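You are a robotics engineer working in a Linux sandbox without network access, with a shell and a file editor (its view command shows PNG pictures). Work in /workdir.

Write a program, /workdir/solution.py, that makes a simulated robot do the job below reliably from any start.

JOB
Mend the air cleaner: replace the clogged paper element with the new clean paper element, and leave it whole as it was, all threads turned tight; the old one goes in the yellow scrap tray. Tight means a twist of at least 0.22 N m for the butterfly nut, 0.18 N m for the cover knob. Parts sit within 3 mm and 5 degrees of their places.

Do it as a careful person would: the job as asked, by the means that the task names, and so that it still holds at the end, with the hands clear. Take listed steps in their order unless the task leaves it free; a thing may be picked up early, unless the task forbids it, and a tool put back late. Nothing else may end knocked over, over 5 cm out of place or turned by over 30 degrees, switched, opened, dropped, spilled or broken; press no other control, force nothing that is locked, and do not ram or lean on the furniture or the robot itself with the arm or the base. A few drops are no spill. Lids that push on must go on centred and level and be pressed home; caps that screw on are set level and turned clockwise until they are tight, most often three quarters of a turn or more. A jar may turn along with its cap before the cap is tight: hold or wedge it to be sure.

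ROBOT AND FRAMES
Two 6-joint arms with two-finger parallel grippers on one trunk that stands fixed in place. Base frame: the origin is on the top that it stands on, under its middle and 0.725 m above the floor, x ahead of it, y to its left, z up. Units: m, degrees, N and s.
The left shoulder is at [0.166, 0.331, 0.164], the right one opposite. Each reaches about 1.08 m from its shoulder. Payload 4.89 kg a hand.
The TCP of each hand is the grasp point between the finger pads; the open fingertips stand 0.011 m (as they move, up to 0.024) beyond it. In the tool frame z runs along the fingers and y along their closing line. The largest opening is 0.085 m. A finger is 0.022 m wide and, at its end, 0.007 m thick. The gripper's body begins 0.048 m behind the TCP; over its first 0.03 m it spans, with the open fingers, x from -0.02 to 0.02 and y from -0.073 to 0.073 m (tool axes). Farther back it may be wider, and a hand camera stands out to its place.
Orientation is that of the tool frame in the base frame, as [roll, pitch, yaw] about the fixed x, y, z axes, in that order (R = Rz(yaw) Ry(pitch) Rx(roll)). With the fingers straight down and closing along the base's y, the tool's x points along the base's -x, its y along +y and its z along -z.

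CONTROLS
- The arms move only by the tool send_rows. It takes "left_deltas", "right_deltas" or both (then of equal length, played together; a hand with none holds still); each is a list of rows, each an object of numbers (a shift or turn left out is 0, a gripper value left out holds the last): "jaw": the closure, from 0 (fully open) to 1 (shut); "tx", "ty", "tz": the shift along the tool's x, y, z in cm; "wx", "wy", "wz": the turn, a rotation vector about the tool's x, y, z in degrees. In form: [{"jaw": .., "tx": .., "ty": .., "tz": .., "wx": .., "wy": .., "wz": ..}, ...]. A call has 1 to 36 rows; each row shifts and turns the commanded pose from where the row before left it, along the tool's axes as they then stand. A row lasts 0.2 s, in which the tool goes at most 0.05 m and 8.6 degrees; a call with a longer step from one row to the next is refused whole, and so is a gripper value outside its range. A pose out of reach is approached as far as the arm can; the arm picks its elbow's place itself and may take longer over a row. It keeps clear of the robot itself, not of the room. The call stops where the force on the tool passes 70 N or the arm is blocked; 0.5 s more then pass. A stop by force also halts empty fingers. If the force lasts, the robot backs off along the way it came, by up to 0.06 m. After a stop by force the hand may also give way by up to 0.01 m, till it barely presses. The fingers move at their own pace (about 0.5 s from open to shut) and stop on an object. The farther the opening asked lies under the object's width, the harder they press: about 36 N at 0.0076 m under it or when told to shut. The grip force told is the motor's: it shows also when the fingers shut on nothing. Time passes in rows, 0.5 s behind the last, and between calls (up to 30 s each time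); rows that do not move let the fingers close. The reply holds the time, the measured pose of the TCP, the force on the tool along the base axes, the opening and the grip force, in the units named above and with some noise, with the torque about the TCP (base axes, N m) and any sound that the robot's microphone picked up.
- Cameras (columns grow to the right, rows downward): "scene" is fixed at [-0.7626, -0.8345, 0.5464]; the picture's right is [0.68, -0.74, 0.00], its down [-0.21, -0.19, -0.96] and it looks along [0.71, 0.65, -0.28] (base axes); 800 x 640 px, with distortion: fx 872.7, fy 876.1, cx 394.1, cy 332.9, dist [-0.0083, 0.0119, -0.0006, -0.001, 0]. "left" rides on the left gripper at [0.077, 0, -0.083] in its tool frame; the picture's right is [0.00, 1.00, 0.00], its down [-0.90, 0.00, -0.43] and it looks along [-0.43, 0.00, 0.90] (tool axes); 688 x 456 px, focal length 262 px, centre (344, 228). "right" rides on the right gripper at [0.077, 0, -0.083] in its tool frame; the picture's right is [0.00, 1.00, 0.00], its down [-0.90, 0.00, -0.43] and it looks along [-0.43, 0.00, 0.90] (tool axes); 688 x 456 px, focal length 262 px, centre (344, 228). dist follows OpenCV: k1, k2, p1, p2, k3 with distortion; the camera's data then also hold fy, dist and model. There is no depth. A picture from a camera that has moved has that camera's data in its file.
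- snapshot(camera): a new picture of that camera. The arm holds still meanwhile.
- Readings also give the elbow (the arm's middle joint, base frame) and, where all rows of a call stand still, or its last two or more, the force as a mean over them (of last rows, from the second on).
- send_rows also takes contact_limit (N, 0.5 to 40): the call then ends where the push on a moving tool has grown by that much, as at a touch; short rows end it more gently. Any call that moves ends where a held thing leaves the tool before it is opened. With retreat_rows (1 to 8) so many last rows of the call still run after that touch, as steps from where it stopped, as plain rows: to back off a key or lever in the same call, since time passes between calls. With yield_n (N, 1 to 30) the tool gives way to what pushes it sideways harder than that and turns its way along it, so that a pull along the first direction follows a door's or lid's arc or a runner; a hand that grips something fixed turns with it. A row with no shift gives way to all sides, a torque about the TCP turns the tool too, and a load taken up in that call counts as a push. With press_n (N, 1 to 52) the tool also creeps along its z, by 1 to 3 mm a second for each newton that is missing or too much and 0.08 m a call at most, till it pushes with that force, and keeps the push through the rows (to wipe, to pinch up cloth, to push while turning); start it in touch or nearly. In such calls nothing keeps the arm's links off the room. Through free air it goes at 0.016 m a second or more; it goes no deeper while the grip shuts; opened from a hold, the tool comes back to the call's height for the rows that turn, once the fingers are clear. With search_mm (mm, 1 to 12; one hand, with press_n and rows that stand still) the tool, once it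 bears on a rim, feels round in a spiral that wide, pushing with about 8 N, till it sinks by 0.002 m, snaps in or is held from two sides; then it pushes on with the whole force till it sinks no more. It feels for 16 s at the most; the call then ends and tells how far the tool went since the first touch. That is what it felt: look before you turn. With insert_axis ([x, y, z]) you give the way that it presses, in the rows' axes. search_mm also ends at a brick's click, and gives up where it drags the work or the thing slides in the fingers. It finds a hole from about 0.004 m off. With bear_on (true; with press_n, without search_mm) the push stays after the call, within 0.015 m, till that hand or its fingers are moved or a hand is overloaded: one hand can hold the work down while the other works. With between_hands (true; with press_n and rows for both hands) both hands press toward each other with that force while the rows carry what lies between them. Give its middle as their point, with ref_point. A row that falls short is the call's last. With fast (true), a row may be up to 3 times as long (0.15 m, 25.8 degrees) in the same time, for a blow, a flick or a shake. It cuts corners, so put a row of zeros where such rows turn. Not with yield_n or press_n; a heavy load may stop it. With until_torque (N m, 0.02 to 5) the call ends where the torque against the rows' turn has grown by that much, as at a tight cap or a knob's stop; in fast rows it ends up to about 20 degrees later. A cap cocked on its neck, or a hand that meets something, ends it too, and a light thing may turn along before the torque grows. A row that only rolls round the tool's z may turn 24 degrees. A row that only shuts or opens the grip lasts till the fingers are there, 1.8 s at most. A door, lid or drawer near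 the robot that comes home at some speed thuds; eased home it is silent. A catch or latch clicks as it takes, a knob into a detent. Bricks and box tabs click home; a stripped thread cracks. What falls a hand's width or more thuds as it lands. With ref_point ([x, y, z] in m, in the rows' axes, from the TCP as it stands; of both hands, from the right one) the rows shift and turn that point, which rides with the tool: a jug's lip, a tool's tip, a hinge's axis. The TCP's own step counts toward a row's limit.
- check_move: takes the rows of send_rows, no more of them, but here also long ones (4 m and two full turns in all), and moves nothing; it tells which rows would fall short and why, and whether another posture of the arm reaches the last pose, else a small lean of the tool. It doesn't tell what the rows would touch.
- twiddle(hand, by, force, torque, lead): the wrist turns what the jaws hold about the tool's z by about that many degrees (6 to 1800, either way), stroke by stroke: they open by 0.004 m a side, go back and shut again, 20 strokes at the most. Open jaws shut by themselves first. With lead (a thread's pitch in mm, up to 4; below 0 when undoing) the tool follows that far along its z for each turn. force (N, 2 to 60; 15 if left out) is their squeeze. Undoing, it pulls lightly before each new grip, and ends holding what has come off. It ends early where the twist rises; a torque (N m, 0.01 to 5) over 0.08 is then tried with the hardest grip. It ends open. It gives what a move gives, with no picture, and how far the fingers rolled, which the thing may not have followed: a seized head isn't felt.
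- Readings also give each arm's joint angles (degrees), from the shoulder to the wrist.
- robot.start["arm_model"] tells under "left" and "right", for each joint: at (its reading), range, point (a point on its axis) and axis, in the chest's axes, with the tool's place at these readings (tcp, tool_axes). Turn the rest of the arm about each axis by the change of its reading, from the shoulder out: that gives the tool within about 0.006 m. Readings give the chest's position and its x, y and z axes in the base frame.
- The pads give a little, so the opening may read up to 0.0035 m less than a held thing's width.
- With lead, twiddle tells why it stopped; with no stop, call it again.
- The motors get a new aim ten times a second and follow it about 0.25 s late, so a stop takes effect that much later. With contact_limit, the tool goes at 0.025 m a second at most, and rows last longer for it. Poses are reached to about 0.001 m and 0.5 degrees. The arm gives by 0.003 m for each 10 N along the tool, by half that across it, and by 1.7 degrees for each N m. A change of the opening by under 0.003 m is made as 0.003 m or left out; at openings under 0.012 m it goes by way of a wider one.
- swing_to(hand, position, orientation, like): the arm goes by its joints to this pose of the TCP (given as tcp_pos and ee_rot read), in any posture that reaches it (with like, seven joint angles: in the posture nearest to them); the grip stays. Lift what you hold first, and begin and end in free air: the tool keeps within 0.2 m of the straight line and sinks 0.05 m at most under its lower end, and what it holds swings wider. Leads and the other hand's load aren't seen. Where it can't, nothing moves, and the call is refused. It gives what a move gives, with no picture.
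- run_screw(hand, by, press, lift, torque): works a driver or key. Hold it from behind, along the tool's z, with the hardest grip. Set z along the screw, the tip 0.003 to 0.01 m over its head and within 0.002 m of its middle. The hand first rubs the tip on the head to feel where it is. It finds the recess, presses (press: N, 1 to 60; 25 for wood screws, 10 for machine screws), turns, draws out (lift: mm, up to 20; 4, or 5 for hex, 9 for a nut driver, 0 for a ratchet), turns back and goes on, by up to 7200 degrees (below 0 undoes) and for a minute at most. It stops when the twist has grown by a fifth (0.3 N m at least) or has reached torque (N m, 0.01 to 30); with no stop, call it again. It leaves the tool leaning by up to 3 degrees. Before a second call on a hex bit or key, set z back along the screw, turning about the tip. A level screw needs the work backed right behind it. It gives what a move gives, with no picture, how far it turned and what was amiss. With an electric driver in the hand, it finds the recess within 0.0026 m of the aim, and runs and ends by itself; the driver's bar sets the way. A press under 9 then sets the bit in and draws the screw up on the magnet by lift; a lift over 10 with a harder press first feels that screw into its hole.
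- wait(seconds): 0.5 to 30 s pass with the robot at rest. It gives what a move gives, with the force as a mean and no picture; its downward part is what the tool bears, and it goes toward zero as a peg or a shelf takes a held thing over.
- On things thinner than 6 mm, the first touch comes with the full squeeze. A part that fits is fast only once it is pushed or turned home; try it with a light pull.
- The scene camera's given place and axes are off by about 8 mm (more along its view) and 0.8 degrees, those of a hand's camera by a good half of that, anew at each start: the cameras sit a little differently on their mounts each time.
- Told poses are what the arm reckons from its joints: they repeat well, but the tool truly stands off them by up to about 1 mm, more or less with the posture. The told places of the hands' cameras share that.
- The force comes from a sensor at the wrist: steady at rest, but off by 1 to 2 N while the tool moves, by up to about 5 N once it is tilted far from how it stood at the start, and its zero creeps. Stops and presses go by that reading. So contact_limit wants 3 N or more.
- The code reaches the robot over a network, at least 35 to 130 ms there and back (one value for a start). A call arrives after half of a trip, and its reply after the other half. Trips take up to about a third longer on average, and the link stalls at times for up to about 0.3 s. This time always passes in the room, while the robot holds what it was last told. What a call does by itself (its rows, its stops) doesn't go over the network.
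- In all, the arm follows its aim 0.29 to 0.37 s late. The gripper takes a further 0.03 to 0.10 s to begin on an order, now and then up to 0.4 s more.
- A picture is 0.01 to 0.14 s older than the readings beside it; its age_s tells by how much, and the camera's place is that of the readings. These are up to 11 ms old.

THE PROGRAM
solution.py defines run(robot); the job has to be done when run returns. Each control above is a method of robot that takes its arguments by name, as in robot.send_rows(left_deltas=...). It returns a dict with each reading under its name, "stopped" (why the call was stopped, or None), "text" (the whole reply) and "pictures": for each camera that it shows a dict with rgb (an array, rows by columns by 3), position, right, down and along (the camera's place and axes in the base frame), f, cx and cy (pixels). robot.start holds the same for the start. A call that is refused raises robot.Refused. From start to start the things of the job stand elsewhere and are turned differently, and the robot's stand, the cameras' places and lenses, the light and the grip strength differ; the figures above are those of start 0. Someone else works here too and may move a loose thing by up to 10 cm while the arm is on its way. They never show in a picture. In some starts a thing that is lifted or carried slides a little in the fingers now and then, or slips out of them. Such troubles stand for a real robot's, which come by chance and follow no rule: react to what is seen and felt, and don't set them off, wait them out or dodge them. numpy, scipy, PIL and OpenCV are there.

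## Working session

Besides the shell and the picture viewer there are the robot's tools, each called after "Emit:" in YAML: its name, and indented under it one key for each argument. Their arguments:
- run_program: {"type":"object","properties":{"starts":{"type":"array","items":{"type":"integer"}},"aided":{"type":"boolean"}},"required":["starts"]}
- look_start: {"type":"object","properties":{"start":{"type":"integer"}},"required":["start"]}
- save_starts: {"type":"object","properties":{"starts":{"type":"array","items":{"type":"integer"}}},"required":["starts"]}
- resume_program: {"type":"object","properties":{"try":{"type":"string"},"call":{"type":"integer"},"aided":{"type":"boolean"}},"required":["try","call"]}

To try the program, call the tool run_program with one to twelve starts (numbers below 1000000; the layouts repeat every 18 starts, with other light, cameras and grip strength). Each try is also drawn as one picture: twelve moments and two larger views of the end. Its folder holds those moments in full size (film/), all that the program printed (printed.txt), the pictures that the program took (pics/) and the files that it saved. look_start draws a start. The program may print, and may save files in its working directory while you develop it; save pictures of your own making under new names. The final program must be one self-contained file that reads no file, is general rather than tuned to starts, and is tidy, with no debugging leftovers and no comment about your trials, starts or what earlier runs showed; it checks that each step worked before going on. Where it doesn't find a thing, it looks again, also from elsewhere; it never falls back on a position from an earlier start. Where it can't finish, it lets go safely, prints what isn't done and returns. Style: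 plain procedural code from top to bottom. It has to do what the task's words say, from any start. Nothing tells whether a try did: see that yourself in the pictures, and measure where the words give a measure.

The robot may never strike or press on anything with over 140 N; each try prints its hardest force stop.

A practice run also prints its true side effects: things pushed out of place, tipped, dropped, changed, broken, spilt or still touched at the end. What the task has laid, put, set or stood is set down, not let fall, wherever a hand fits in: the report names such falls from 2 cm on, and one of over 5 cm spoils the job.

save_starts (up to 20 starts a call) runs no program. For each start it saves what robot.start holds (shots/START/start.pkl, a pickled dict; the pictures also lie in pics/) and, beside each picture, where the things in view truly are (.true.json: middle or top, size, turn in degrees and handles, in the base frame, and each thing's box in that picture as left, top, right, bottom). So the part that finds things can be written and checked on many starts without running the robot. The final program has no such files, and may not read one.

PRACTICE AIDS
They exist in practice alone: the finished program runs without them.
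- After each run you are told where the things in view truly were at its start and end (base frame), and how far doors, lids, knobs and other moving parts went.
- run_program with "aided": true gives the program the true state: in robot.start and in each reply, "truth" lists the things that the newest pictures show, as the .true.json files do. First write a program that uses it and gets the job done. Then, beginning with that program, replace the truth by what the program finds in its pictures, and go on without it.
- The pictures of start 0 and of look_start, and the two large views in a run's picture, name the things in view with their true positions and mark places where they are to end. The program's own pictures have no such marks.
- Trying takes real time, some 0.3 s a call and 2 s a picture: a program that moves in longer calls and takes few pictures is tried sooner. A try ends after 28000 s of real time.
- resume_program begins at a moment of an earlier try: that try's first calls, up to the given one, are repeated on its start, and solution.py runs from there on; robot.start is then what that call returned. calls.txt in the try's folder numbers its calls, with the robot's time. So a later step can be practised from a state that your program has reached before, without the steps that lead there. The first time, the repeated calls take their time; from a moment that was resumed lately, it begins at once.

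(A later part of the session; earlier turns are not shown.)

View /tmp/m0.png

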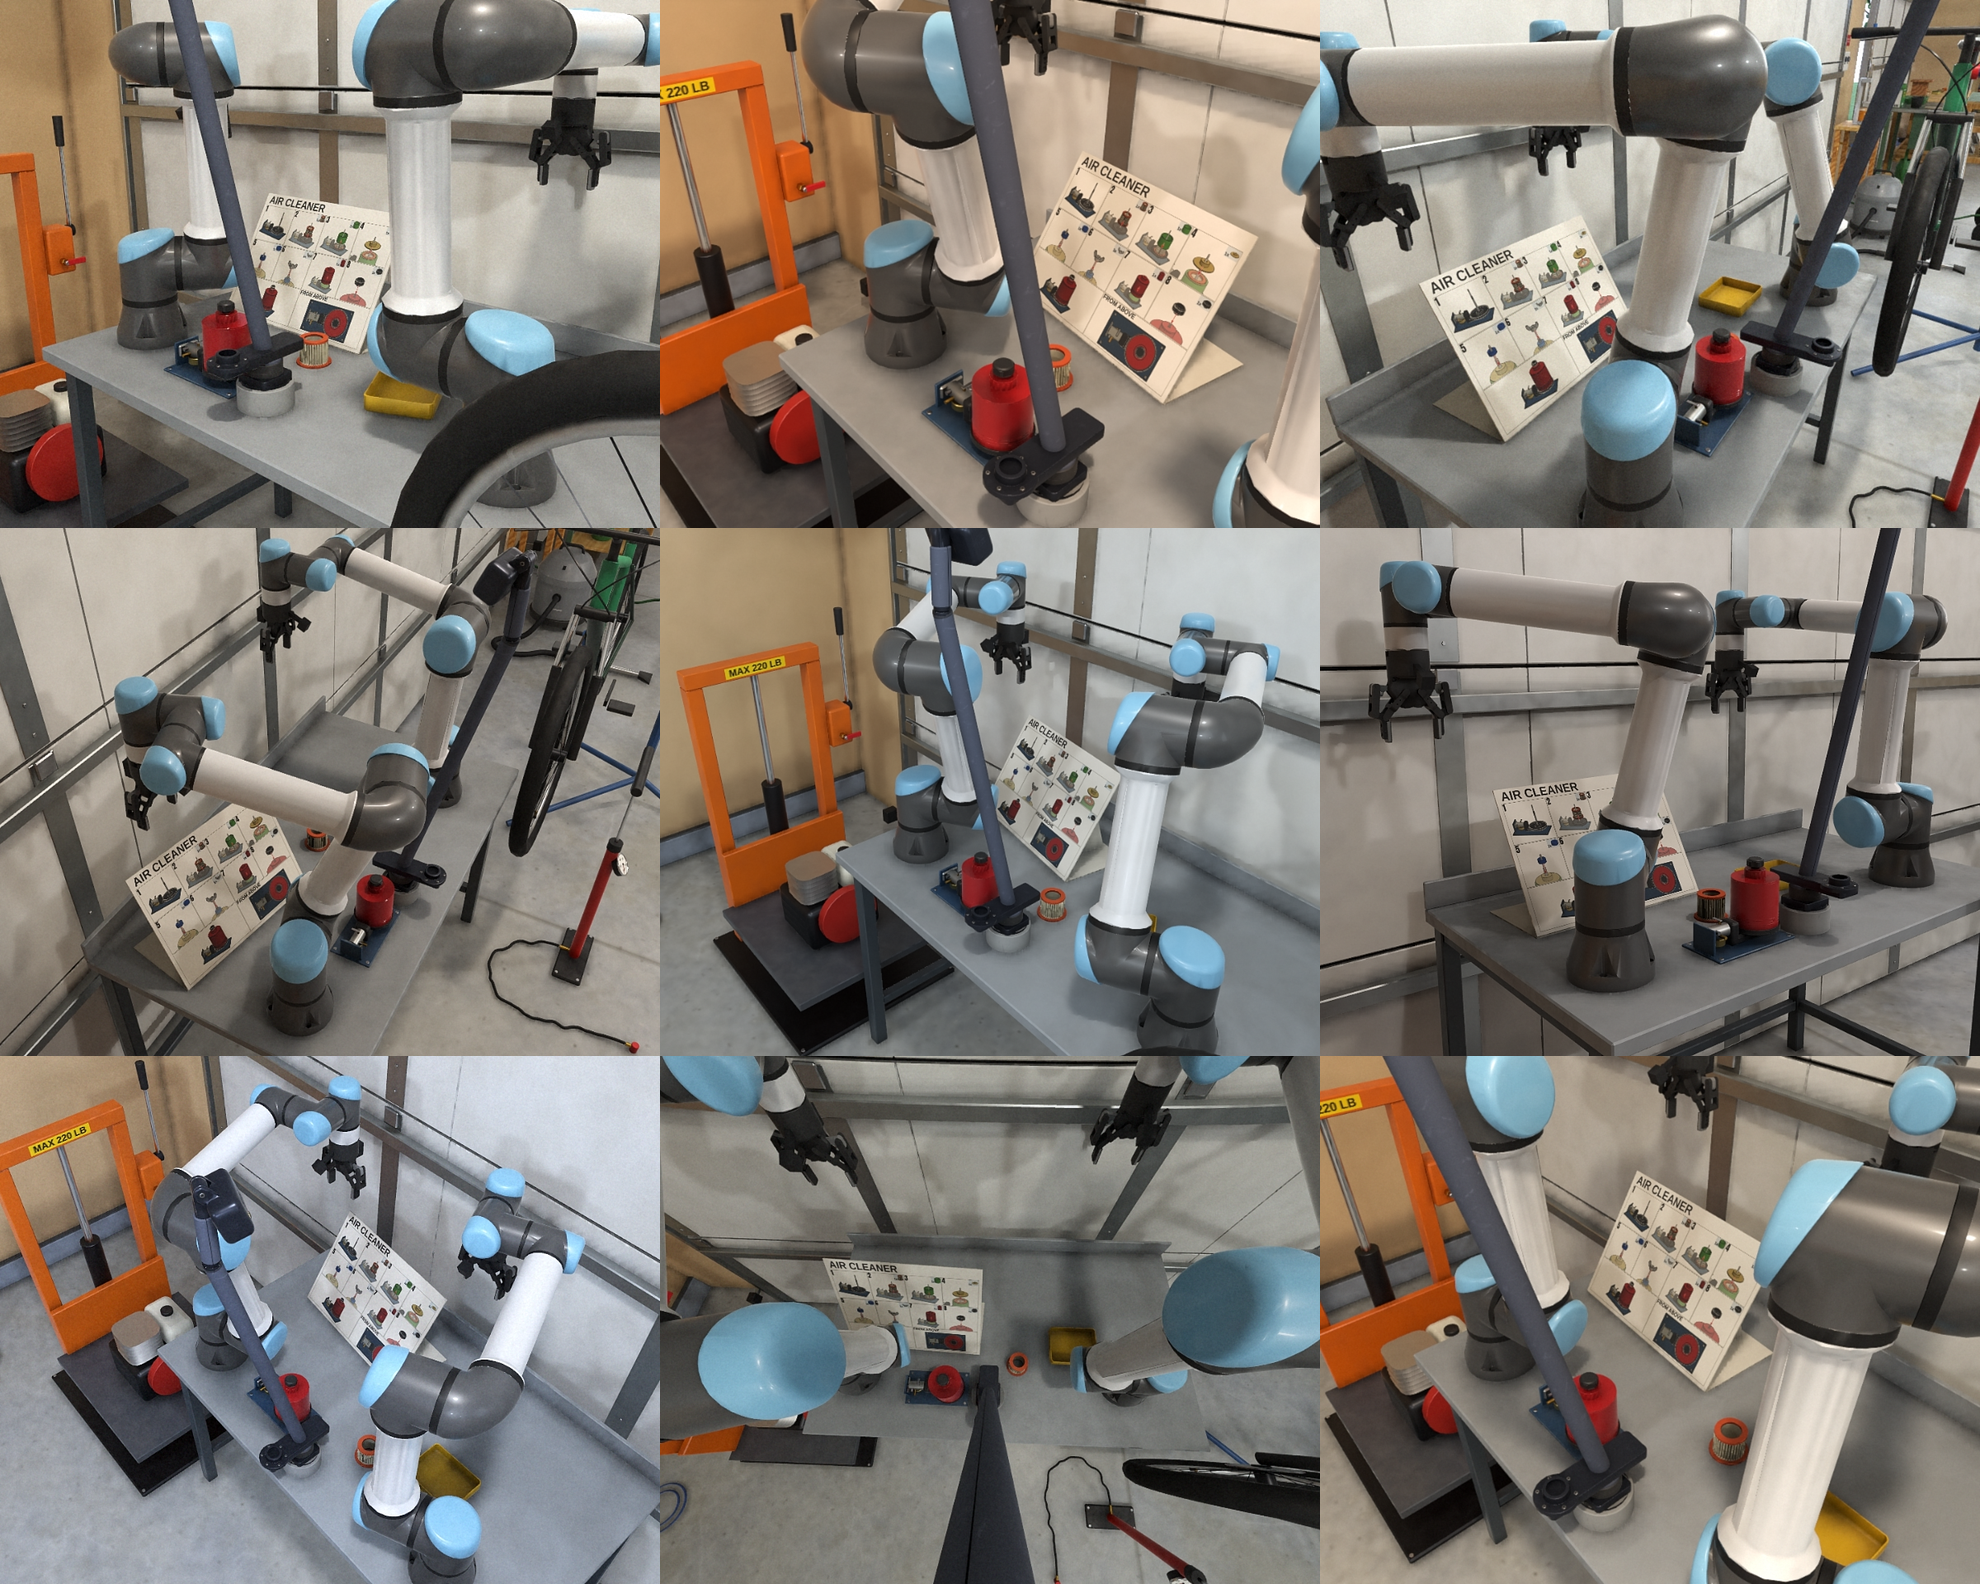

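View /tmp/m1.png

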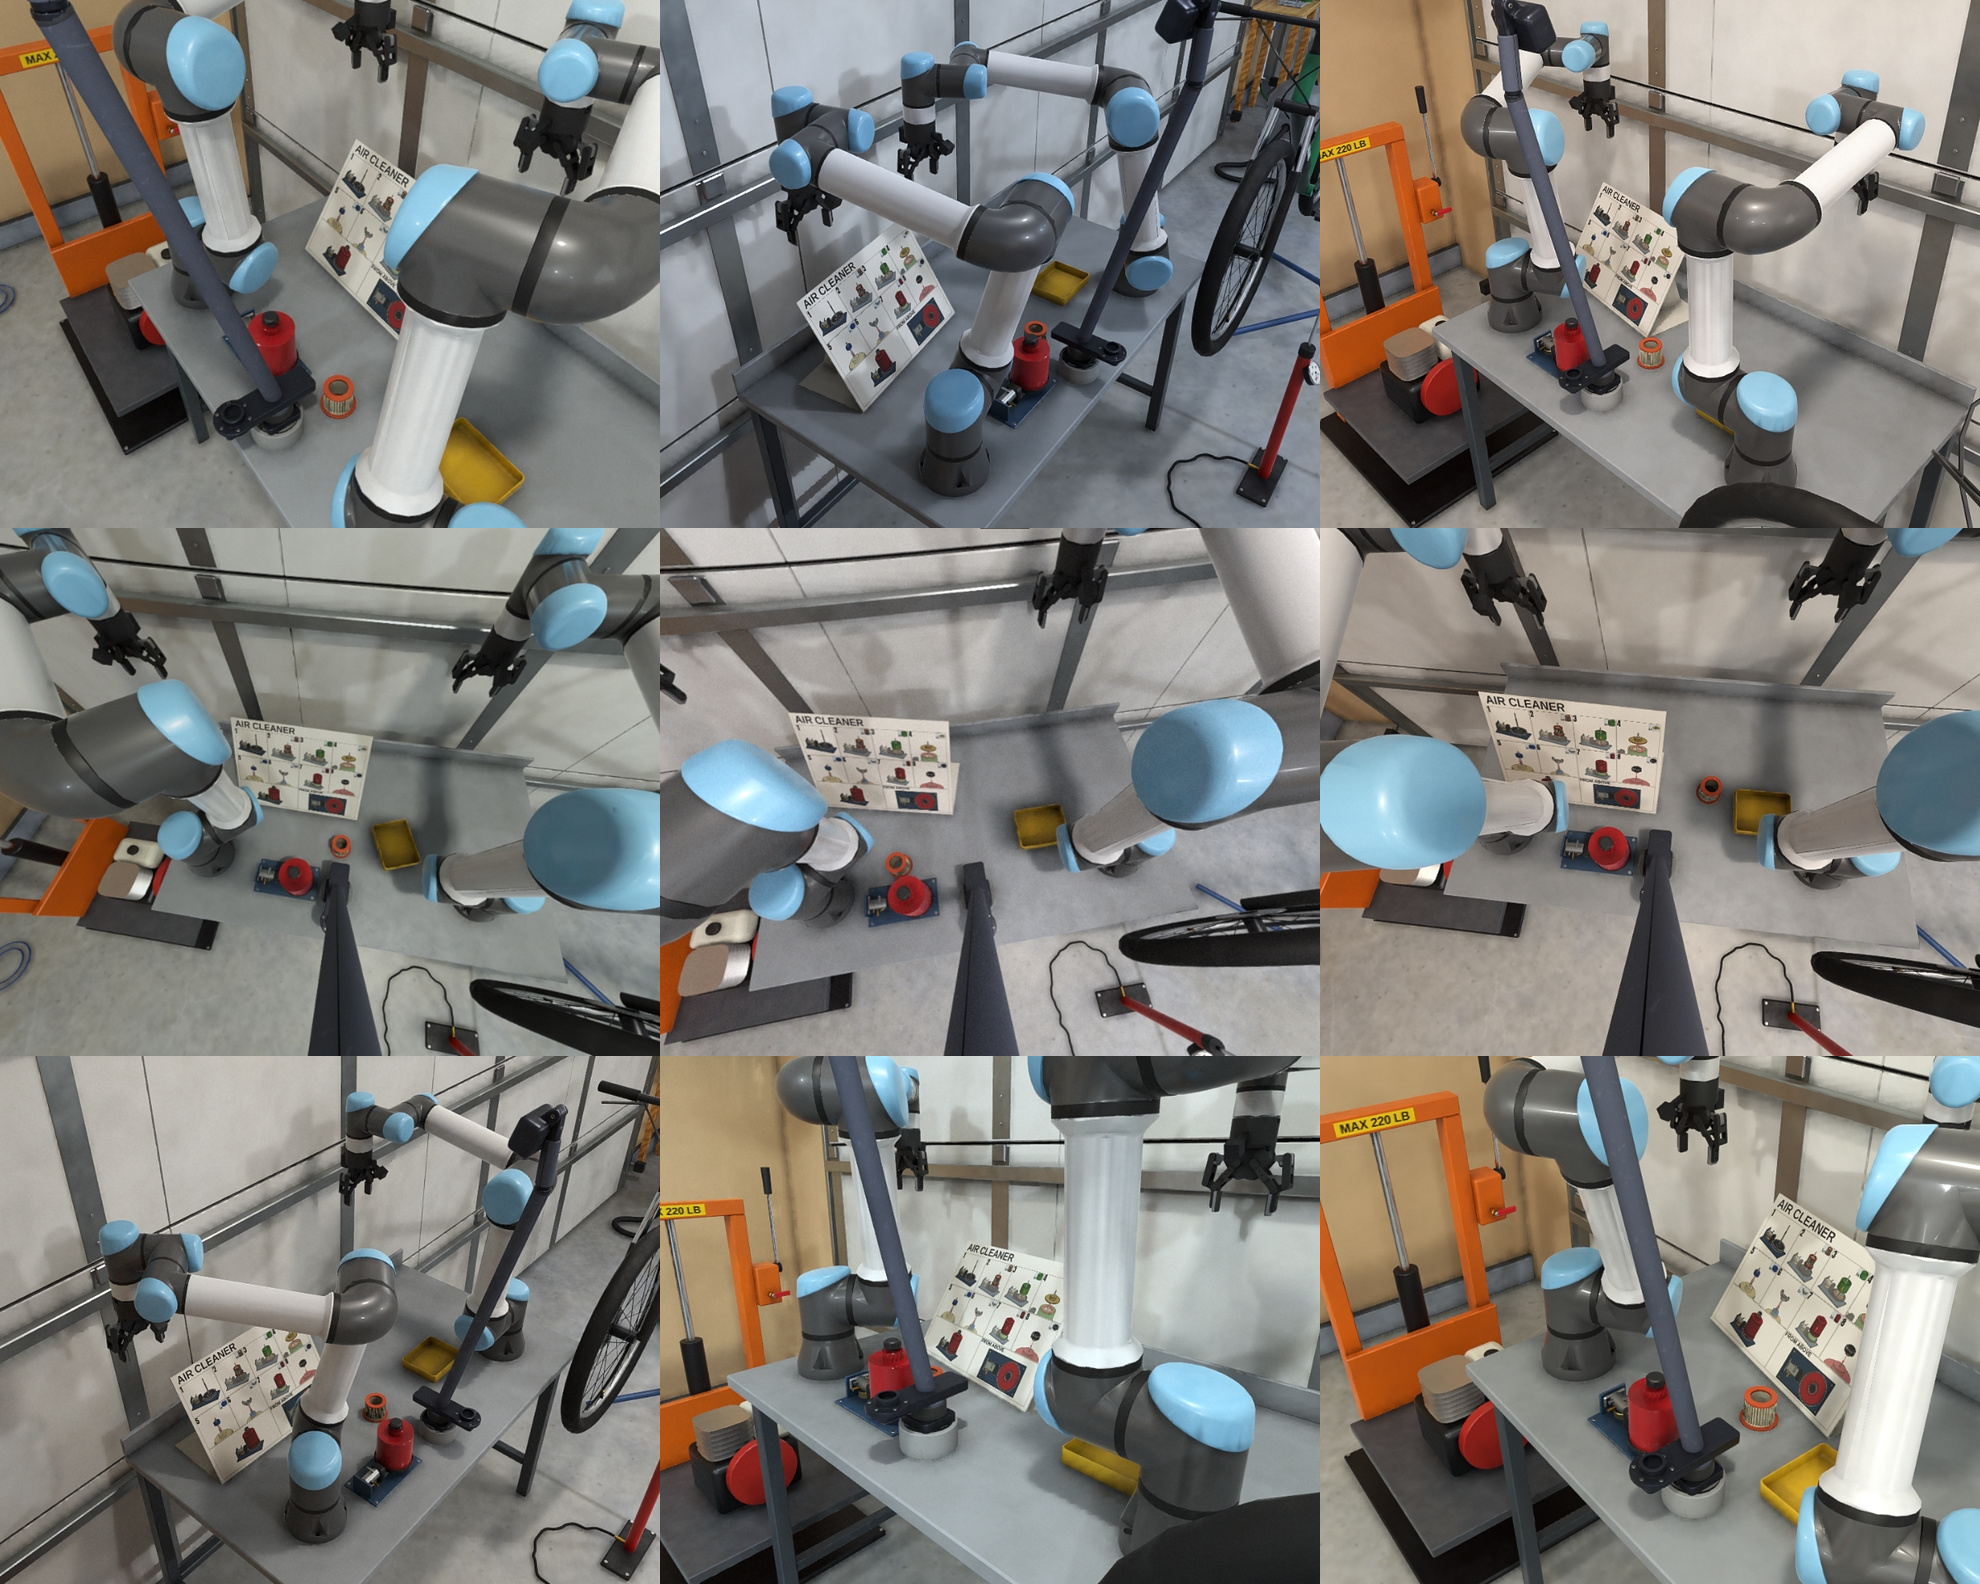

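```bash
cd /workdir; python3 -c "
import json,pickle
for i in range(18):
    t=json.load(open(f'shots/{i}/pics/000_scene.true.json'))['things']
    s=pickle.load(open(f'shots/{i}/start.pkl','rb'))
    print(i,' | '.join(f\"{x['name'][:9]} {x.get('centre',x.get('top'))} {x['yaw']:.0f}\" + (f\" {x['size']}\" if i<3 or 'scrap' in x['name'] else '') for x in t))
    print('    L',s['left_tcp_pos'],s['left_ee_rot'],s['left_joint angles'],'R',s['right_tcp_pos'],s['right_joint angles'][0],s['chest position'], s['arm_model']['left']['point'][0],s['arm_model']['right']['point'][0],[ (c,p['f'],p['rgb'].shape[:2], 'dist' in p) for c,p in s['pictures'].items() if c!='scene'])
"; cat shots/7/pics/000_scene.json
```

```text
0 clean pap [0.191, 0.065, 0.026] 109 [0.07, 0.07, 0.052] | cleaner c [0.02, 0.12, 0.081] -90 [0.09, 0.09, 0.11] | cover kno [0.02, 0.12, 0.146] -90 [0.032, 0.03, 0.019] | air scrap [0.181, -0.168, 0.004] 24 [0.144, 0.114]
    L [0.4379, 0.6619, 0.3522] [180.0, 0.0, 180.0] [-50.0, -8.6, 0.0, 97.1, 88.5, 90.0, -50.0] R [0.5133, -0.2816, 0.3525] 0.5 [-0.0002, -0.0, 0.1638] [0.06, 0.42, 0.0] [0.06, -0.42, 0.0] [('right', 262.2, (456, 688), False), ('left', 262.2, (456, 688), False)]
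1 clean pap [0.185, 0.173, 0.026] 133 [0.07, 0.07, 0.052] | cleaner c [0.02, 0.12, 0.081] -90 [0.09, 0.09, 0.11] | cover kno [0.02, 0.12, 0.146] -90 [0.032, 0.03, 0.019] | yellow sc [0.17, -0.27, 0.015] -90 [0.15, 0.12, 0.03] | air clean [0.399, 0.197, 0.133] -100 [0.42, 0.193, 0.265]
    L [0.3807, 0.4615, 0.4386] [180.0, 0.0, -180.0] [-31.9, -24.4, 0.0, 95.0, 70.7, 90.0, -31.8] R [0.5129, -0.2827, 0.272] 0.4 [-0.0, -0.0, 0.1639] [0.06, 0.42, 0.0] [0.06, -0.42, 0.0] [('right', 262.2, (456, 688), False), ('left', 262.2, (456, 688), False)]
2 clean pap [0.118, -0.015, 0.026] 137 [0.07, 0.07, 0.052] | cleaner c [0.07, 0.12, 0.081] -90 [0.09, 0.09, 0.11] | cover kno [0.07, 0.12, 0.146] -90 [0.032, 0.03, 0.019] | air scrap [0.22, -0.27, 0.004] -90 [0.144, 0.114] | air clean [0.426, 0.208, 0.133] -88 [0.42, 0.193, 0.265]
    L [0.4905, 0.4639, 0.3313] [180.0, 0.0, 180.0] [-23.8, -10.9, 0.0, 102.1, 91.2, 90.0, -23.8] R [0.5608, -0.0178, 0.3624] 26.7 [-0.0, 0.0001, 0.164] [0.06, 0.42, 0.0] [0.06, -0.42, 0.0] [('right', 262.2, (456, 688), False), ('left', 262.2, (456, 688), False)]
3 clean pap [0.274, -0.058, 0.026] -104 | cleaner c [0.02, 0.12, 0.081] -90 | cover kno [0.02, 0.12, 0.146] -90 | air clean [0.358, 0.281, 0.133] -101
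    L [0.3983, 0.3948, 0.4224] [-180.0, 0.0, 180.0] [-19.0, -22.9, 0.0, 96.7, 73.9, 90.0, -19.0] R [0.5129, -0.2817, 0.4224] 0.5 [0.0002, 0.0, 0.1639] [0.06, 0.42, 0.0] [0.06, -0.42, 0.0] [('right', 262.2, (456, 688), False), ('left', 262.2, (456, 688), False)]
4 clean pap [0.139, 0.001, 0.026] 58 | cleaner c [0.02, 0.12, 0.081] -90 | cover kno [0.02, 0.12, 0.146] -90 | air clean [0.38, 0.252, 0.133] -101
    L [0.4224, 0.4825, 0.3848] [179.9, 0.0, -179.9] [-31.1, -19.9, 0.0, 100.6, 80.8, 90.0, -31.0] R [0.562, 0.0017, 0.3317] 28.2 [0.0001, -0.0001, 0.1639] [0.06, 0.42, 0.0] [0.06, -0.42, 0.0] [('right', 262.2, (456, 688), False), ('left', 262.2, (456, 688), False)]
5 clean pap [0.152, 0.108, 0.026] 61 | cleaner c [0.02, 0.12, 0.081] -90 | cover kno [0.02, 0.12, 0.146] -90
    L [0.425, 0.5982, 0.3857] [180.0, 0.0, 180.0] [-45.3, -14.3, 0.0, 96.7, 82.4, 90.0, -45.3] R [0.5132, -0.282, 0.3855] 0.5 [-0.0002, 0.0, 0.1639] [0.06, 0.42, 0.0] [0.06, -0.42, 0.0] [('right', 262.2, (456, 688), False), ('left', 262.2, (456, 688), False)]
6 clean pap [0.136, -0.1, 0.026] 109 | cleaner c [0.07, 0.12, 0.081] -90 | cover kno [0.07, 0.12, 0.146] -90 | air scrap [0.22, -0.27, 0.004] -90 [0.144, 0.114] | air clean [0.442, 0.204, 0.133] -97
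    L [0.4633, 0.3738, 0.3949] [-179.9, -0.1, -180.0] [-12.8, -14.1, 0.0, 95.2, 81.0, 90.0, -12.7] R [0.4618, -0.1094, 0.3989] 22.4 [0.0, 0.0001, 0.1641] [0.06, 0.42, 0.0] [0.06, -0.42, 0.0] [('right', 262.2, (456, 688), False), ('left', 262.2, (456, 688), False)]
7 clean pap [0.102, -0.09, 0.026] 180 | cleaner c [0.02, 0.12, 0.081] -90 | cover kno [0.02, 0.12, 0.146] -90 | air scrap [0.17, -0.27, 0.004] -90 [0.144, 0.114] | air clean [0.238, 0.238, 0.133] -93
    L [0.4189, 0.3721, 0.3995] [180.0, 0.0, -180.0] [-14.2, -20.3, 0.0, 98.7, 78.4, 90.0, -14.1] R [0.5133, -0.2819, 0.3998] 0.5 [0.0001, -0.0002, 0.1642] [0.06, 0.42, 0.0] [0.06, -0.42, 0.0] [('right', 262.2, (456, 688), False), ('left', 262.2, (456, 688), False)]
8 clean pap [0.237, -0.055, 0.026] -171 | cleaner c [0.07, 0.12, 0.081] -90 | cover kno [0.07, 0.12, 0.146] -90 | air scrap [0.22, -0.27, 0.004] -90 [0.144, 0.114] | air clean [0.412, 0.273, 0.133] -94
    L [0.5349, 0.389, 0.3931] [-180.0, 0.0, -180.0] [-12.7, -4.4, 0.0, 87.4, 83.0, 90.0, -12.7] R [0.5562, -0.0759, 0.3405] 21.9 [-0.0001, -0.0001, 0.164] [0.06, 0.42, 0.0] [0.06, -0.42, 0.0] [('right', 262.2, (456, 688), False), ('left', 262.2, (456, 688), False)]
9 clean pap [0.122, -0.025, 0.026] -77 | cleaner c [0.07, 0.12, 0.081] -90 | cover kno [0.07, 0.12, 0.146] -90 | air scrap [0.22, -0.27, 0.004] -90 [0.144, 0.114] | air clean [0.418, 0.177, 0.133] -91
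    L [0.5284, 0.4126, 0.4061] [-180.0, 0.0, 180.0] [-15.7, -5.2, 0.0, 86.3, 81.0, 90.0, -15.7] R [0.5588, -0.0546, 0.3614] 23.7 [0.0001, 0.0, 0.164] [0.06, 0.42, 0.0] [0.06, -0.42, 0.0] [('right', 262.2, (456, 688), False), ('left', 262.2, (456, 688), False)]
10 clean pap [0.142, -0.022, 0.026] 52 | cleaner c [0.07, 0.12, 0.081] -90 | cover kno [0.07, 0.12, 0.146] -90 | air scrap [0.22, -0.27, 0.004] -90 [0.144, 0.114] | air clean [0.45, 0.226, 0.133] -82
    L [0.4547, 0.3874, 0.4313] [-180.0, 0.0, -180.0] [-15.1, -14.6, 0.0, 90.1, 75.5, 90.0, -15.1] R [0.4744, 0.0113, 0.3922] 33.2 [0.0, -0.0, 0.1641] [0.06, 0.42, 0.0] [0.06, -0.42, 0.0] [('right', 262.2, (456, 688), False), ('left', 262.2, (456, 688), False)]
11 clean pap [0.181, 0.013, 0.026] 9 | cleaner c [0.02, 0.12, 0.081] -90 | cover kno [0.02, 0.12, 0.146] -90 | air clean [0.368, 0.275, 0.133] -100
    L [0.462, 0.4867, 0.4191] [180.0, 0.0, -180.0] [-28.6, -13.3, 0.0, 91.0, 77.6, 90.0, -28.6] R [0.5127, -0.2821, 0.4195] 0.4 [0.0, 0.0001, 0.1639] [0.06, 0.42, 0.0] [0.06, -0.42, 0.0] [('right', 262.2, (456, 688), False), ('left', 262.2, (456, 688), False)]
12 clean pap [0.146, 0.005, 0.026] -143 | cleaner c [0.02, 0.12, 0.081] -90 | cover kno [0.02, 0.12, 0.146] -90 | air scrap [0.181, -0.17, 0.004] -160 [0.144, 0.114]
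    L [0.4483, 0.5934, 0.3604] [179.9, 0.1, -180.0] [-42.4, -12.0, 0.0, 98.6, 86.8, 90.0, -42.4] R [0.5134, -0.2819, 0.3604] 0.5 [0.0, 0.0001, 0.1641] [0.06, 0.42, 0.0] [0.06, -0.42, 0.0] [('right', 262.2, (456, 688), False), ('left', 262.2, (456, 688), False)]
13 clean pap [0.122, 0.213, 0.026] 164 | cleaner c [0.02, 0.17, 0.081] -90 | cover kno [0.02, 0.17, 0.146] -90 | air scrap [0.17, -0.22, 0.004] -90 [0.144, 0.114]
    L [0.4084, 0.5542, 0.4236] [-180.0, 0.0, 180.0] [-42.1, -18.0, 0.0, 93.6, 75.6, 90.0, -42.1] R [0.5133, -0.282, 0.424] 0.5 [0.0, 0.0, 0.1639] [0.06, 0.42, 0.0] [0.06, -0.42, 0.0] [('right', 262.2, (456, 688), False), ('left', 262.2, (456, 688), False)]
14 clean pap [0.222, -0.125, 0.026] -71 | cleaner c [0.02, 0.12, 0.081] -90 | cover kno [0.02, 0.12, 0.146] -90 | air scrap [0.17, -0.27, 0.004] -90 [0.144, 0.114] | air clean [0.244, 0.225, 0.133] -92
    L [0.4413, 0.3478, 0.3349] [180.0, 0.1, -180.0] [-9.5, -17.6, 0.0, 106.5, 89.0, 90.0, -9.5] R [0.513, -0.2818, 0.3343] 0.5 [-0.0, -0.0003, 0.164] [0.06, 0.42, 0.0] [0.06, -0.42, 0.0] [('right', 262.2, (456, 688), False), ('left', 262.2, (456, 688), False)]
15 clean pap [0.167, 0.057, 0.026] -140 | cleaner c [0.02, 0.17, 0.081] -90 | cover kno [0.02, 0.17, 0.146] -90 | air scrap [0.17, -0.22, 0.004] -90 [0.144, 0.114] | air clean [0.388, 0.288, 0.133] -92
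    L [0.4338, 0.5584, 0.408] [-179.9, 0.0, 179.9] [-40.0, -14.9, 0.0, 93.8, 78.9, 90.0, -40.1] R [0.5132, -0.2822, 0.4087] 0.5 [0.0, -0.0001, 0.164] [0.06, 0.42, 0.0] [0.06, -0.42, 0.0] [('right', 262.2, (456, 688), False), ('left', 262.2, (456, 688), False)]
16 clean pap [0.128, 0.15, 0.026] -6 | cleaner c [0.02, 0.12, 0.081] -90 | cover kno [0.02, 0.12, 0.146] -90 | air scrap [0.17, -0.27, 0.004] -90 [0.144, 0.114]
    L [0.4432, 0.5966, 0.3855] [-180.0, 0.0, -180.0] [-43.3, -12.1, 0.0, 95.0, 82.9, 90.0, -43.3] R [0.5133, -0.2818, 0.3857] 0.5 [-0.0, -0.0001, 0.1639] [0.06, 0.42, 0.0] [0.06, -0.42, 0.0] [('right', 262.2, (456, 688), False), ('left', 262.2, (456, 688), False)]
17 clean pap [0.212, 0.065, 0.026] 179 | cleaner c [0.02, 0.12, 0.081] -90 | cover kno [0.02, 0.12, 0.146] -90 | air clean [0.407, 0.135, 0.133] -103
    L [0.402, 0.4643, 0.3369] [-180.0, 0.0, 180.0] [-30.3, -24.1, 0.0, 110.2, 86.1, 90.0, -30.2] R [0.5606, 0.0293, 0.3319] 30.4 [-0.0001, 0.0, 0.164] [0.06, 0.42, 0.0] [0.06, -0.42, 0.0] [('right', 262.2, (456, 688), False), ('left', 262.2, (456, 688), False)]
{"position": [-0.1017, 0.0016, 0.8275], "right": [0.0269, -0.9996, 0.0], "down": [-0.9372, -0.0253, -0.3478], "along": [0.3477, 0.0094, -0.9376], "f": 315.1, "cx": 394.1, "cy": 332.9, "fy": 316.3, "dist": [-0.0083, 0.0119, -0.0006, -0.001, 0], "model": "radial", "age_s": 0.126}
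```

```bash
cd /workdir; python3 -c "
from PIL import Image
im=Image.open('shots/1/pics/000_scene.png').crop((290,170,740,640)).resize((1350,1410),Image.LANCZOS); im.save('/tmp/c.png')"
```

```text
(no output)
```

View /tmp/c.png

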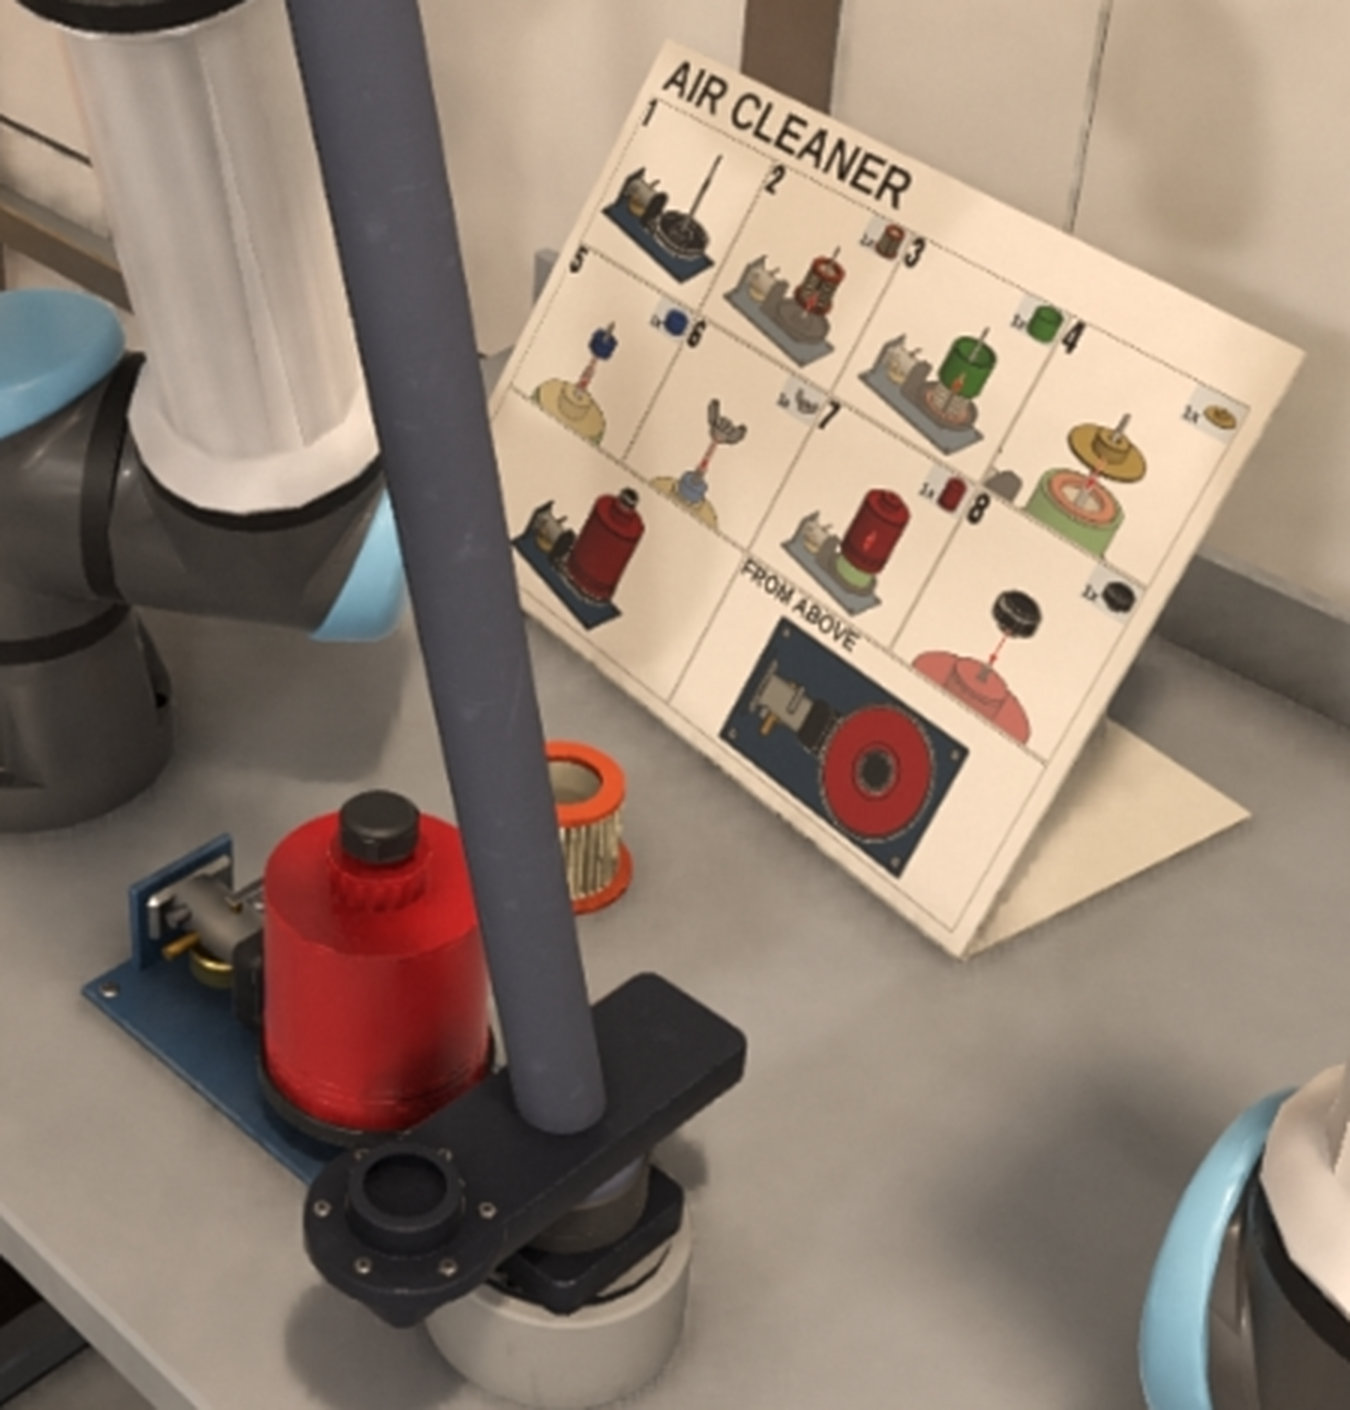

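```bash
mkdir -p /workdir/dev && cd /workdir/dev && cat > lib0.py <<'EOF'
import numpy as np, pickle
from scipy.spatial.transform import Rotation as Rot

S = {}
SHOTS = []

def down(az):
    a = np.radians(az)
    x = np.array([np.cos(a), np.sin(a), 0]); z = np.array([0, 0, -1.0])
    return np.column_stack([x, np.cross(z, x), z])

def pose(h):
    r = S['r']
    return np.array(r[h + '_tcp_pos']), Rot.from_euler('xyz', r[h + '_ee_rot'], degrees=True).as_matrix()

def show(tag, h='left'):
    r = S['r']
    extra = [l for l in r['text'].split('\n') if not l.startswith(('left_', 'right_', 'chest', 'time_s'))]
    print(f"[{S['n']}] {tag} t={r['time_s']} p={r[h+'_tcp_pos']} r={r[h+'_ee_rot']} F={r[h+'_ft_force']} T={r[h+'_ft_torque']} o={r[h+'_opening']} g={r[h+'_finger_force']} stop={r['stopped']} {extra if extra else ''}")

def call(name, **k):
    r = getattr(S['robot'], name)(**k)
    S['n'] += 1
    if 'left_tcp_pos' in r:
        S['r'] = r
    return r

def init(robot):
    S['robot'] = robot; S['r'] = robot.start; S['n'] = 0

def rows_to(p0, R0, p1, R1, step=0.04, turn=8.0):
    rv = Rot.from_matrix(R0.T @ R1).as_rotvec()
    n = int(max(1, np.ceil(np.linalg.norm(p1 - p0) / step), np.ceil(np.degrees(np.linalg.norm(rv)) / turn)))
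    rows = []; R = R0
    for i in range(n):
        t = R.T @ (p1 - p0) / n * 100; w = np.degrees(rv) / n
        rows.append(dict(tx=t[0], ty=t[1], tz=t[2], wx=w[0], wy=w[1], wz=w[2]))
        R = R @ Rot.from_rotvec(rv / n).as_matrix()
    return [{k: float(v) for k, v in r.items()} for r in rows]

def move(h, p, R=None, step=0.04, **k):
    p0, R0 = pose(h)
    rows = rows_to(p0, R0, np.array(p, float), R0 if R is None else R, step)
    for i in range(0, len(rows), 36):
        r = call('send_rows', **{h + '_deltas': rows[i:i + 36]}, **k)
        if r['stopped']: break
    show(f'move {h} {np.round(p,4)}', h)
    return r

def jaw(h, w):
    r = call('send_rows', **{h + '_deltas': [dict(jaw=float(np.clip(1 - w / 0.085, 0, 1)))]})
    show(f'jaw {w}', h)
    return r

def snap(c, tag=''):
    r = call('snapshot', camera=c)
    p = dict(r['pictures'][c]); p['tag'] = tag; p['cam'] = c
    p['read'] = {k: v for k, v in S['r'].items() if k not in ('pictures', 'text', 'truth')}
    p['truth'] = r.get('truth')
    SHOTS.append(p)
    pickle.dump(SHOTS, open('shots.pkl', 'wb'))
    print(f"[{S['n']}] snap {c} {tag}")
    return r

def truth(r, name=None):
    t = r['truth']
    t = t['things'] if isinstance(t, dict) else t
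    if name is None:
        for x in t: print('   ', {k: v for k, v in x.items() if k != 'box'})
        return
    for x in t:
        if name in x['name']: return x
EOF
cat > e1.py <<'EOF'

def run(robot):
    init(robot)
    k = np.array(truth(robot.start, 'knob')['centre'])
    r = move('left', [0.40, 0.30, 0.38], down(150))
    print(r.keys(), r['pictures'].keys()); print(r['text'])
    move('left', [0.25, 0.0, 0.34], down(120))
    r = snap('left', 'over'); print(r.keys()); print(r['text']); truth(r)
    move('left', [k[0], k[1], 0.25], down(110)); print(S['r']['left_joint angles'])
    snap('left')
    move('left', [k[0], k[1], 0.19], down(110))
    snap('left')
    jaw('left', 0.05)
    move('left', [k[0], k[1], 0.162], down(110), contact_limit=5)
    snap('left')
    jaw('left', 0.0)
    snap('left'); snap('scene')
    r = call('twiddle', hand='left', by=-1800, force=30, lead=-1.0); show('twiddle'); print(r['text'])
    truth(snap('left'))
EOF
cat lib0.py e1.py > ../solution.py
```

```text
(no output)
```

Emit:
run_program:
  starts: [0]
  aided: true

```text
start 0: the program ran to its end; ended at 85 s after 15 calls; force stops 0; side effects: none; picture: runs/002_start0/film.png
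truly, at the start (base frame, m): clean paper element middle [0.191, 0.065, 0.026], turned 109.0 degrees; cleaner cover middle [0.02, 0.12, 0.081], turned -90.0 degrees; cover knob middle [0.02, 0.12, 0.146], turned -90.0 degrees; air scrap top [0.181, -0.168, 0.004], turned 24.0 degrees
truly, at the end (base frame, m): clean paper element middle [0.191, 0.065, 0.026], turned 109.0 degrees; cleaner cover middle [0.02, 0.12, 0.081], turned -90.0 degrees; cover knob middle [0.02, 0.12, 0.147], turned 59.0 degrees; air scrap top [0.181, -0.168, 0.004], turned 24.0 degrees; yellow scrap tray middle [0.181, -0.168, 0.015], turned 24.0 degrees; air cleaner leaflet middle [0.371, 0.224, 0.133], turned -91.0 degrees
w 0.05 t=10.2 p=[0.0198, 0.1206, 0.1904] r=[179.8, -0.2, 110.1] F=[1.0, 0.0, 0.4] T=[0.01, 0.16, 0.0] o=0.0503 g=0.2 stop=None ["left joints allow a turn about the tool's z of: [170.0, -170.0]"]
[9] move left [0.02  0.12  0.162] t=12.1 p=[0.0203, 0.1196, 0.162] r=[-179.7, -0.1, 110.1] F=[1.4, 0.9, 0.1] T=[-0.11, 0.22, 0.02] o=0.0503 g=0.0 stop=None ["left joints allow a turn about the tool's z of: [170.0, -170.0]"]
[10] snap left 
[11] jaw 0.0 t=14.1 p=[0.0204, 0.1196, 0.1622] r=[-179.7, 0.0, 110.1] F=[1.5, 0.5, 0.2] T=[-0.01, -0.02, 0.02] o=0.032 g=35.9 stop=None ["left joints allow a turn about the tool's z of: [170.0, -170.0]"]
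[12] snap left 
[13] snap scene 
[14] twiddle t=84.4 p=[0.0197, 0.1196, 0.164] r=[-179.5, -0.5, -100.8] F=[1.2, 0.2, -0.4] T=[-0.02, 0.19, 0.03] o=0.0476 g=0.1 stop=None ['fingers rolled: -870.0', 'strokes: 6']
time_s: 84.4
left_tcp_pos: [0.0197, 0.1196, 0.164]
left_ee_rot: [-179.5, -0.5, -100.8]
left_ft_force: [1.2, 0.2, -0.4]
left_mean force: [1.35, 0.25, -0.54]
left_ft_torque: [-0.02, 0.19, 0.03]
left_opening: 0.0476
left_finger_force: 0.1
left_joint angles: [71.5, -27.9, 0.0, 138.0, 110.8, 90.2, 150.7]
left_elbow: [-0.0101, 0.6061, 0.5399]
right_tcp_pos: [0.5133, -0.2816, 0.3524]
right_ee_rot: [-180.0, 0.0, -180.0]
right_ft_force: [-0.2, 0.0, 0.0]
right_mean force: [-0.1, -0.15, 0.01]
right_ft_torque: [0.0, -0.03, 0.0]
right_opening: 0.0852
right_finger_force: 0.1
right_joint angles: [0.5, -5.1, 0.0, 94.0, 89.0, 90.0, 0.5]
right_elbow: [0.0229, -0.4131, 0.587]
chest position: [-0.0002, -0.0, 0.1638]
chest axes: [[1.0, 0.0, 0.0], [0.0, 1.0, 0.0], [0.0, 0.0, 1.0]]
fingers rolled: -870.0
strokes: 6
[15] snap left 
    {'name': 'clean paper element', 'centre': [0.191, 0.065, 0.026], 'size': [0.07, 0.07, 0.052], 'yaw': 109.0, 'tilt': 0, 'foot_top_z': [0.0, 0.052]}
    {'name': 'cleaner cover', 'centre': [0.02, 0.12, 0.081], 'size': [0.09, 0.09, 0.11], 'yaw': -90.0, 'tilt': 0, 'foot_top_z': [0.026, 0.136]}
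    {'name': 'cover knob', 'centre': [0.02, 0.12, 0.147], 'size': [0.032, 0.03, 0.019], 'yaw': 59.0, 'tilt': 0, 'foot_top_z': [0.138, 0.157]}
    {'name': 'air scrap', 'top': [0.181, -0.168, 0.004], 'size': [0.144, 0.114], 'yaw': 24.0}
    {'name': 'yellow scrap tray', 'centre': [0.181, -0.168, 0.015], 'size': [0.15, 0.12, 0.03], 'yaw': 24.0, 'tilt': 0, 'foot_top_z': [0.0, 0.03]}
    {'name': 'air cleaner leaflet', 'centre': [0.371, 0.224, 0.133], 'size': [0.42, 0.193, 0.265], 'yaw': -91.0, 'tilt': 0, 'foot_top_z': [0.0, 0.265]}
```

```bash
cd /workdir; ls -R runs/002_start0; cat runs/002_start0/calls.txt | cut -c1-200; grep -v -E '^(left_|right_|chest)' runs/002_start0/printed.txt | cut -c1-420 | head -24
cat > dev/mont.py <<'EOF'
import sys
from PIL import Image
cols=int(sys.argv[1]); w=int(sys.argv[2]); fs=sys.argv[3:]
h=int(w*456/688)
M=Image.new('RGB',(cols*w,((len(fs)+cols-1)//cols)*h))
for i,f in enumerate(fs):
    im=Image.open(f); im.thumbnail((w,h),Image.LANCZOS) if im.width>=w else None
    if im.width<w and im.height<h: im=im.resize((w,h),Image.LANCZOS)
    M.paste(im,(i%cols*w,i//cols*h))
M.save('/tmp/m.png')
EOF
python3 dev/mont.py 2 688 $(ls runs/002_start0/pics/*left.png | tail -6)
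```

```text
runs/002_start0:
calls.txt
film
film.png
pics
printed.txt
shots.pkl
solution.py

runs/002_start0/film:
00_0s.png
01_0s.png
02_5s.png
03_5s.png
04_12s.png
05_12s.png
06_14s.png
07_14s.png
08_84s.png
09_84s.png
10_85s.png
11_85s.png

runs/002_start0/pics:
000_left.json
000_left.png
000_right.json
000_right.png
000_scene.json
000_scene.png
004_left.json
004_left.png
006_left.json
006_left.png
008_left.json
008_left.png
012_left.json
012_left.png
014_left.json
014_left.png
015_scene.json
015_scene.png
018_left.json
018_left.png
1 2.8 s send_rows
2 5.4 s send_rows
3 5.5 s snapshot
4 7.7 s send_rows
5 7.8 s snapshot
6 8.9 s send_rows
7 9.1 s snapshot
8 10.2 s send_rows
9 12.1 s send_rows
10 12.3 s snapshot
11 14.1 s send_rows
12 14.2 s snapshot
13 14.3 s snapshot
14 84.4 s twiddle
15 84.5 s snapshot
[1] move left [0.4  0.3  0.38] t=2.8 p=[0.3997, 0.2994, 0.3803] r=[179.9, -0.1, 150.1] F=[1.1, 0.2, 0.7] T=[-0.03, 0.15, 0.0] o=0.0852 g=0.0 stop=None ["left joints allow a turn about the tool's z of: [140.0, -200.0]"]
dict_keys(['stopped', 'text', 'time_s', 'left_tcp_pos', 'left_ee_rot', 'left_ft_force', 'left_ft_torque', 'left_opening', 'left_finger_force', 'left_joint angles', 'left_elbow', 'right_tcp_pos', 'right_ee_rot', 'right_ft_force', 'right_ft_torque', 'right_opening', 'right_finger_force', 'right_joint angles', 'right_elbow', "left joints allow a turn about the tool's z of", 'chest position', 'chest axes', 'truth', 'pict
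time_s: 2.8
left joints allow a turn about the tool's z of: [140.0, -200.0]
[2] move left [0.25 0.   0.34] t=5.4 p=[0.2496, 0.0007, 0.3409] r=[-180.0, -0.1, 119.9] F=[1.7, 0.7, 0.0] T=[-0.1, 0.27, 0.02] o=0.0852 g=0.0 stop=None ["left joints allow a turn about the tool's z of: [160.0, -180.0]"]
[3] snap left over
dict_keys(['stopped', 'text', 'taken', 'truth', 'pictures'])
taken
    {'name': 'clean paper element', 'centre': [0.191, 0.065, 0.026], 'size': [0.07, 0.07, 0.052], 'yaw': 109.0, 'tilt': 0, 'foot_top_z': [0.0, 0.052]}
    {'name': 'cleaner cover', 'centre': [0.02, 0.12, 0.081], 'size': [0.09, 0.09, 0.11], 'yaw': -90.0, 'tilt': 0, 'foot_top_z': [0.026, 0.136]}
    {'name': 'cover knob', 'centre': [0.02, 0.12, 0.146], 'size': [0.032, 0.03, 0.019], 'yaw': -90.0, 'tilt': 0, 'foot_top_z': [0.136, 0.155]}
    {'name': 'air scrap', 'top': [0.181, -0.168, 0.004], 'size': [0.144, 0.114], 'yaw': 24.0}
    {'name': 'air cleaner leaflet', 'centre': [0.371, 0.224, 0.133], 'size': [0.42, 0.193, 0.265], 'yaw': -91.0, 'tilt': 0, 'foot_top_z': [0.0, 0.265]}
    {'name': 'yellow scrap tray', 'centre': [0.181, -0.168, 0.015], 'size': [0.15, 0.12, 0.03], 'yaw': 24.0, 'tilt': 0, 'foot_top_z': [0.0, 0.03]}
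[4] move left [0.02 0.12 0.25] t=7.7 p=[0.0206, 0.1201, 0.2495] r=[180.0, 0.5, 110.1] F=[1.7, 0.6, 0.8] T=[-0.08, 0.23, 0.0] o=0.0852 g=0.1 stop=None ["left joints allow a turn about the tool's z of: [170.0, -170.0]"]
[71.2, -31.3, 0.0, 126.7, 95.8, 90.0, 1.3]
[5] snap left 
[6] move left [0.02 0.12 0.19] t=8.9 p=[0.0198, 0.1206, 0.1904] r=[179.8, -0.3, 110.1] F=[0.9, 0.4, 0.7] T=[-0.06, 0.14, 0.01] o=0.0852 g=0.1 stop=None ["left joints allow a turn about the tool's z of: [170.0, -170.0]"]
[7] snap left 
[8] jaw 0.05 t=10.2 p=[0.0198, 0.1206, 0.1904] r=[179.8, -0.2, 110.1] F=[1.0, 0.0, 0.4] T=[0.01, 0.16, 0.0] o=0.0503 g=0.2 stop=None ["left joints allow a turn about the tool's z of: [170.0, -170.0]"]
[9] move left [0.02  0.12  0.162] t=12.1 p=[0.0203, 0.1196, 0.162] r=[-179.7, -0.1, 110.1] F=[1.4, 0.9, 0.1] T=[-0.11, 0.22, 0.02] o=0.0503 g=0.0 stop=None ["left joints allow a turn about the tool's z of: [170.0, -170.0]"]
[10] snap left 
[11] jaw 0.0 t=14.1 p=[0.0204, 0.1196, 0.1622] r=[-179.7, 0.0, 110.1] F=[1.5, 0.5, 0.2] T=[-0.01, -0.02, 0.02] o=0.032 g=35.9 stop=None ["left joints allow a turn about the tool's z of: [170.0, -170.0]"]
[12] snap left 
```

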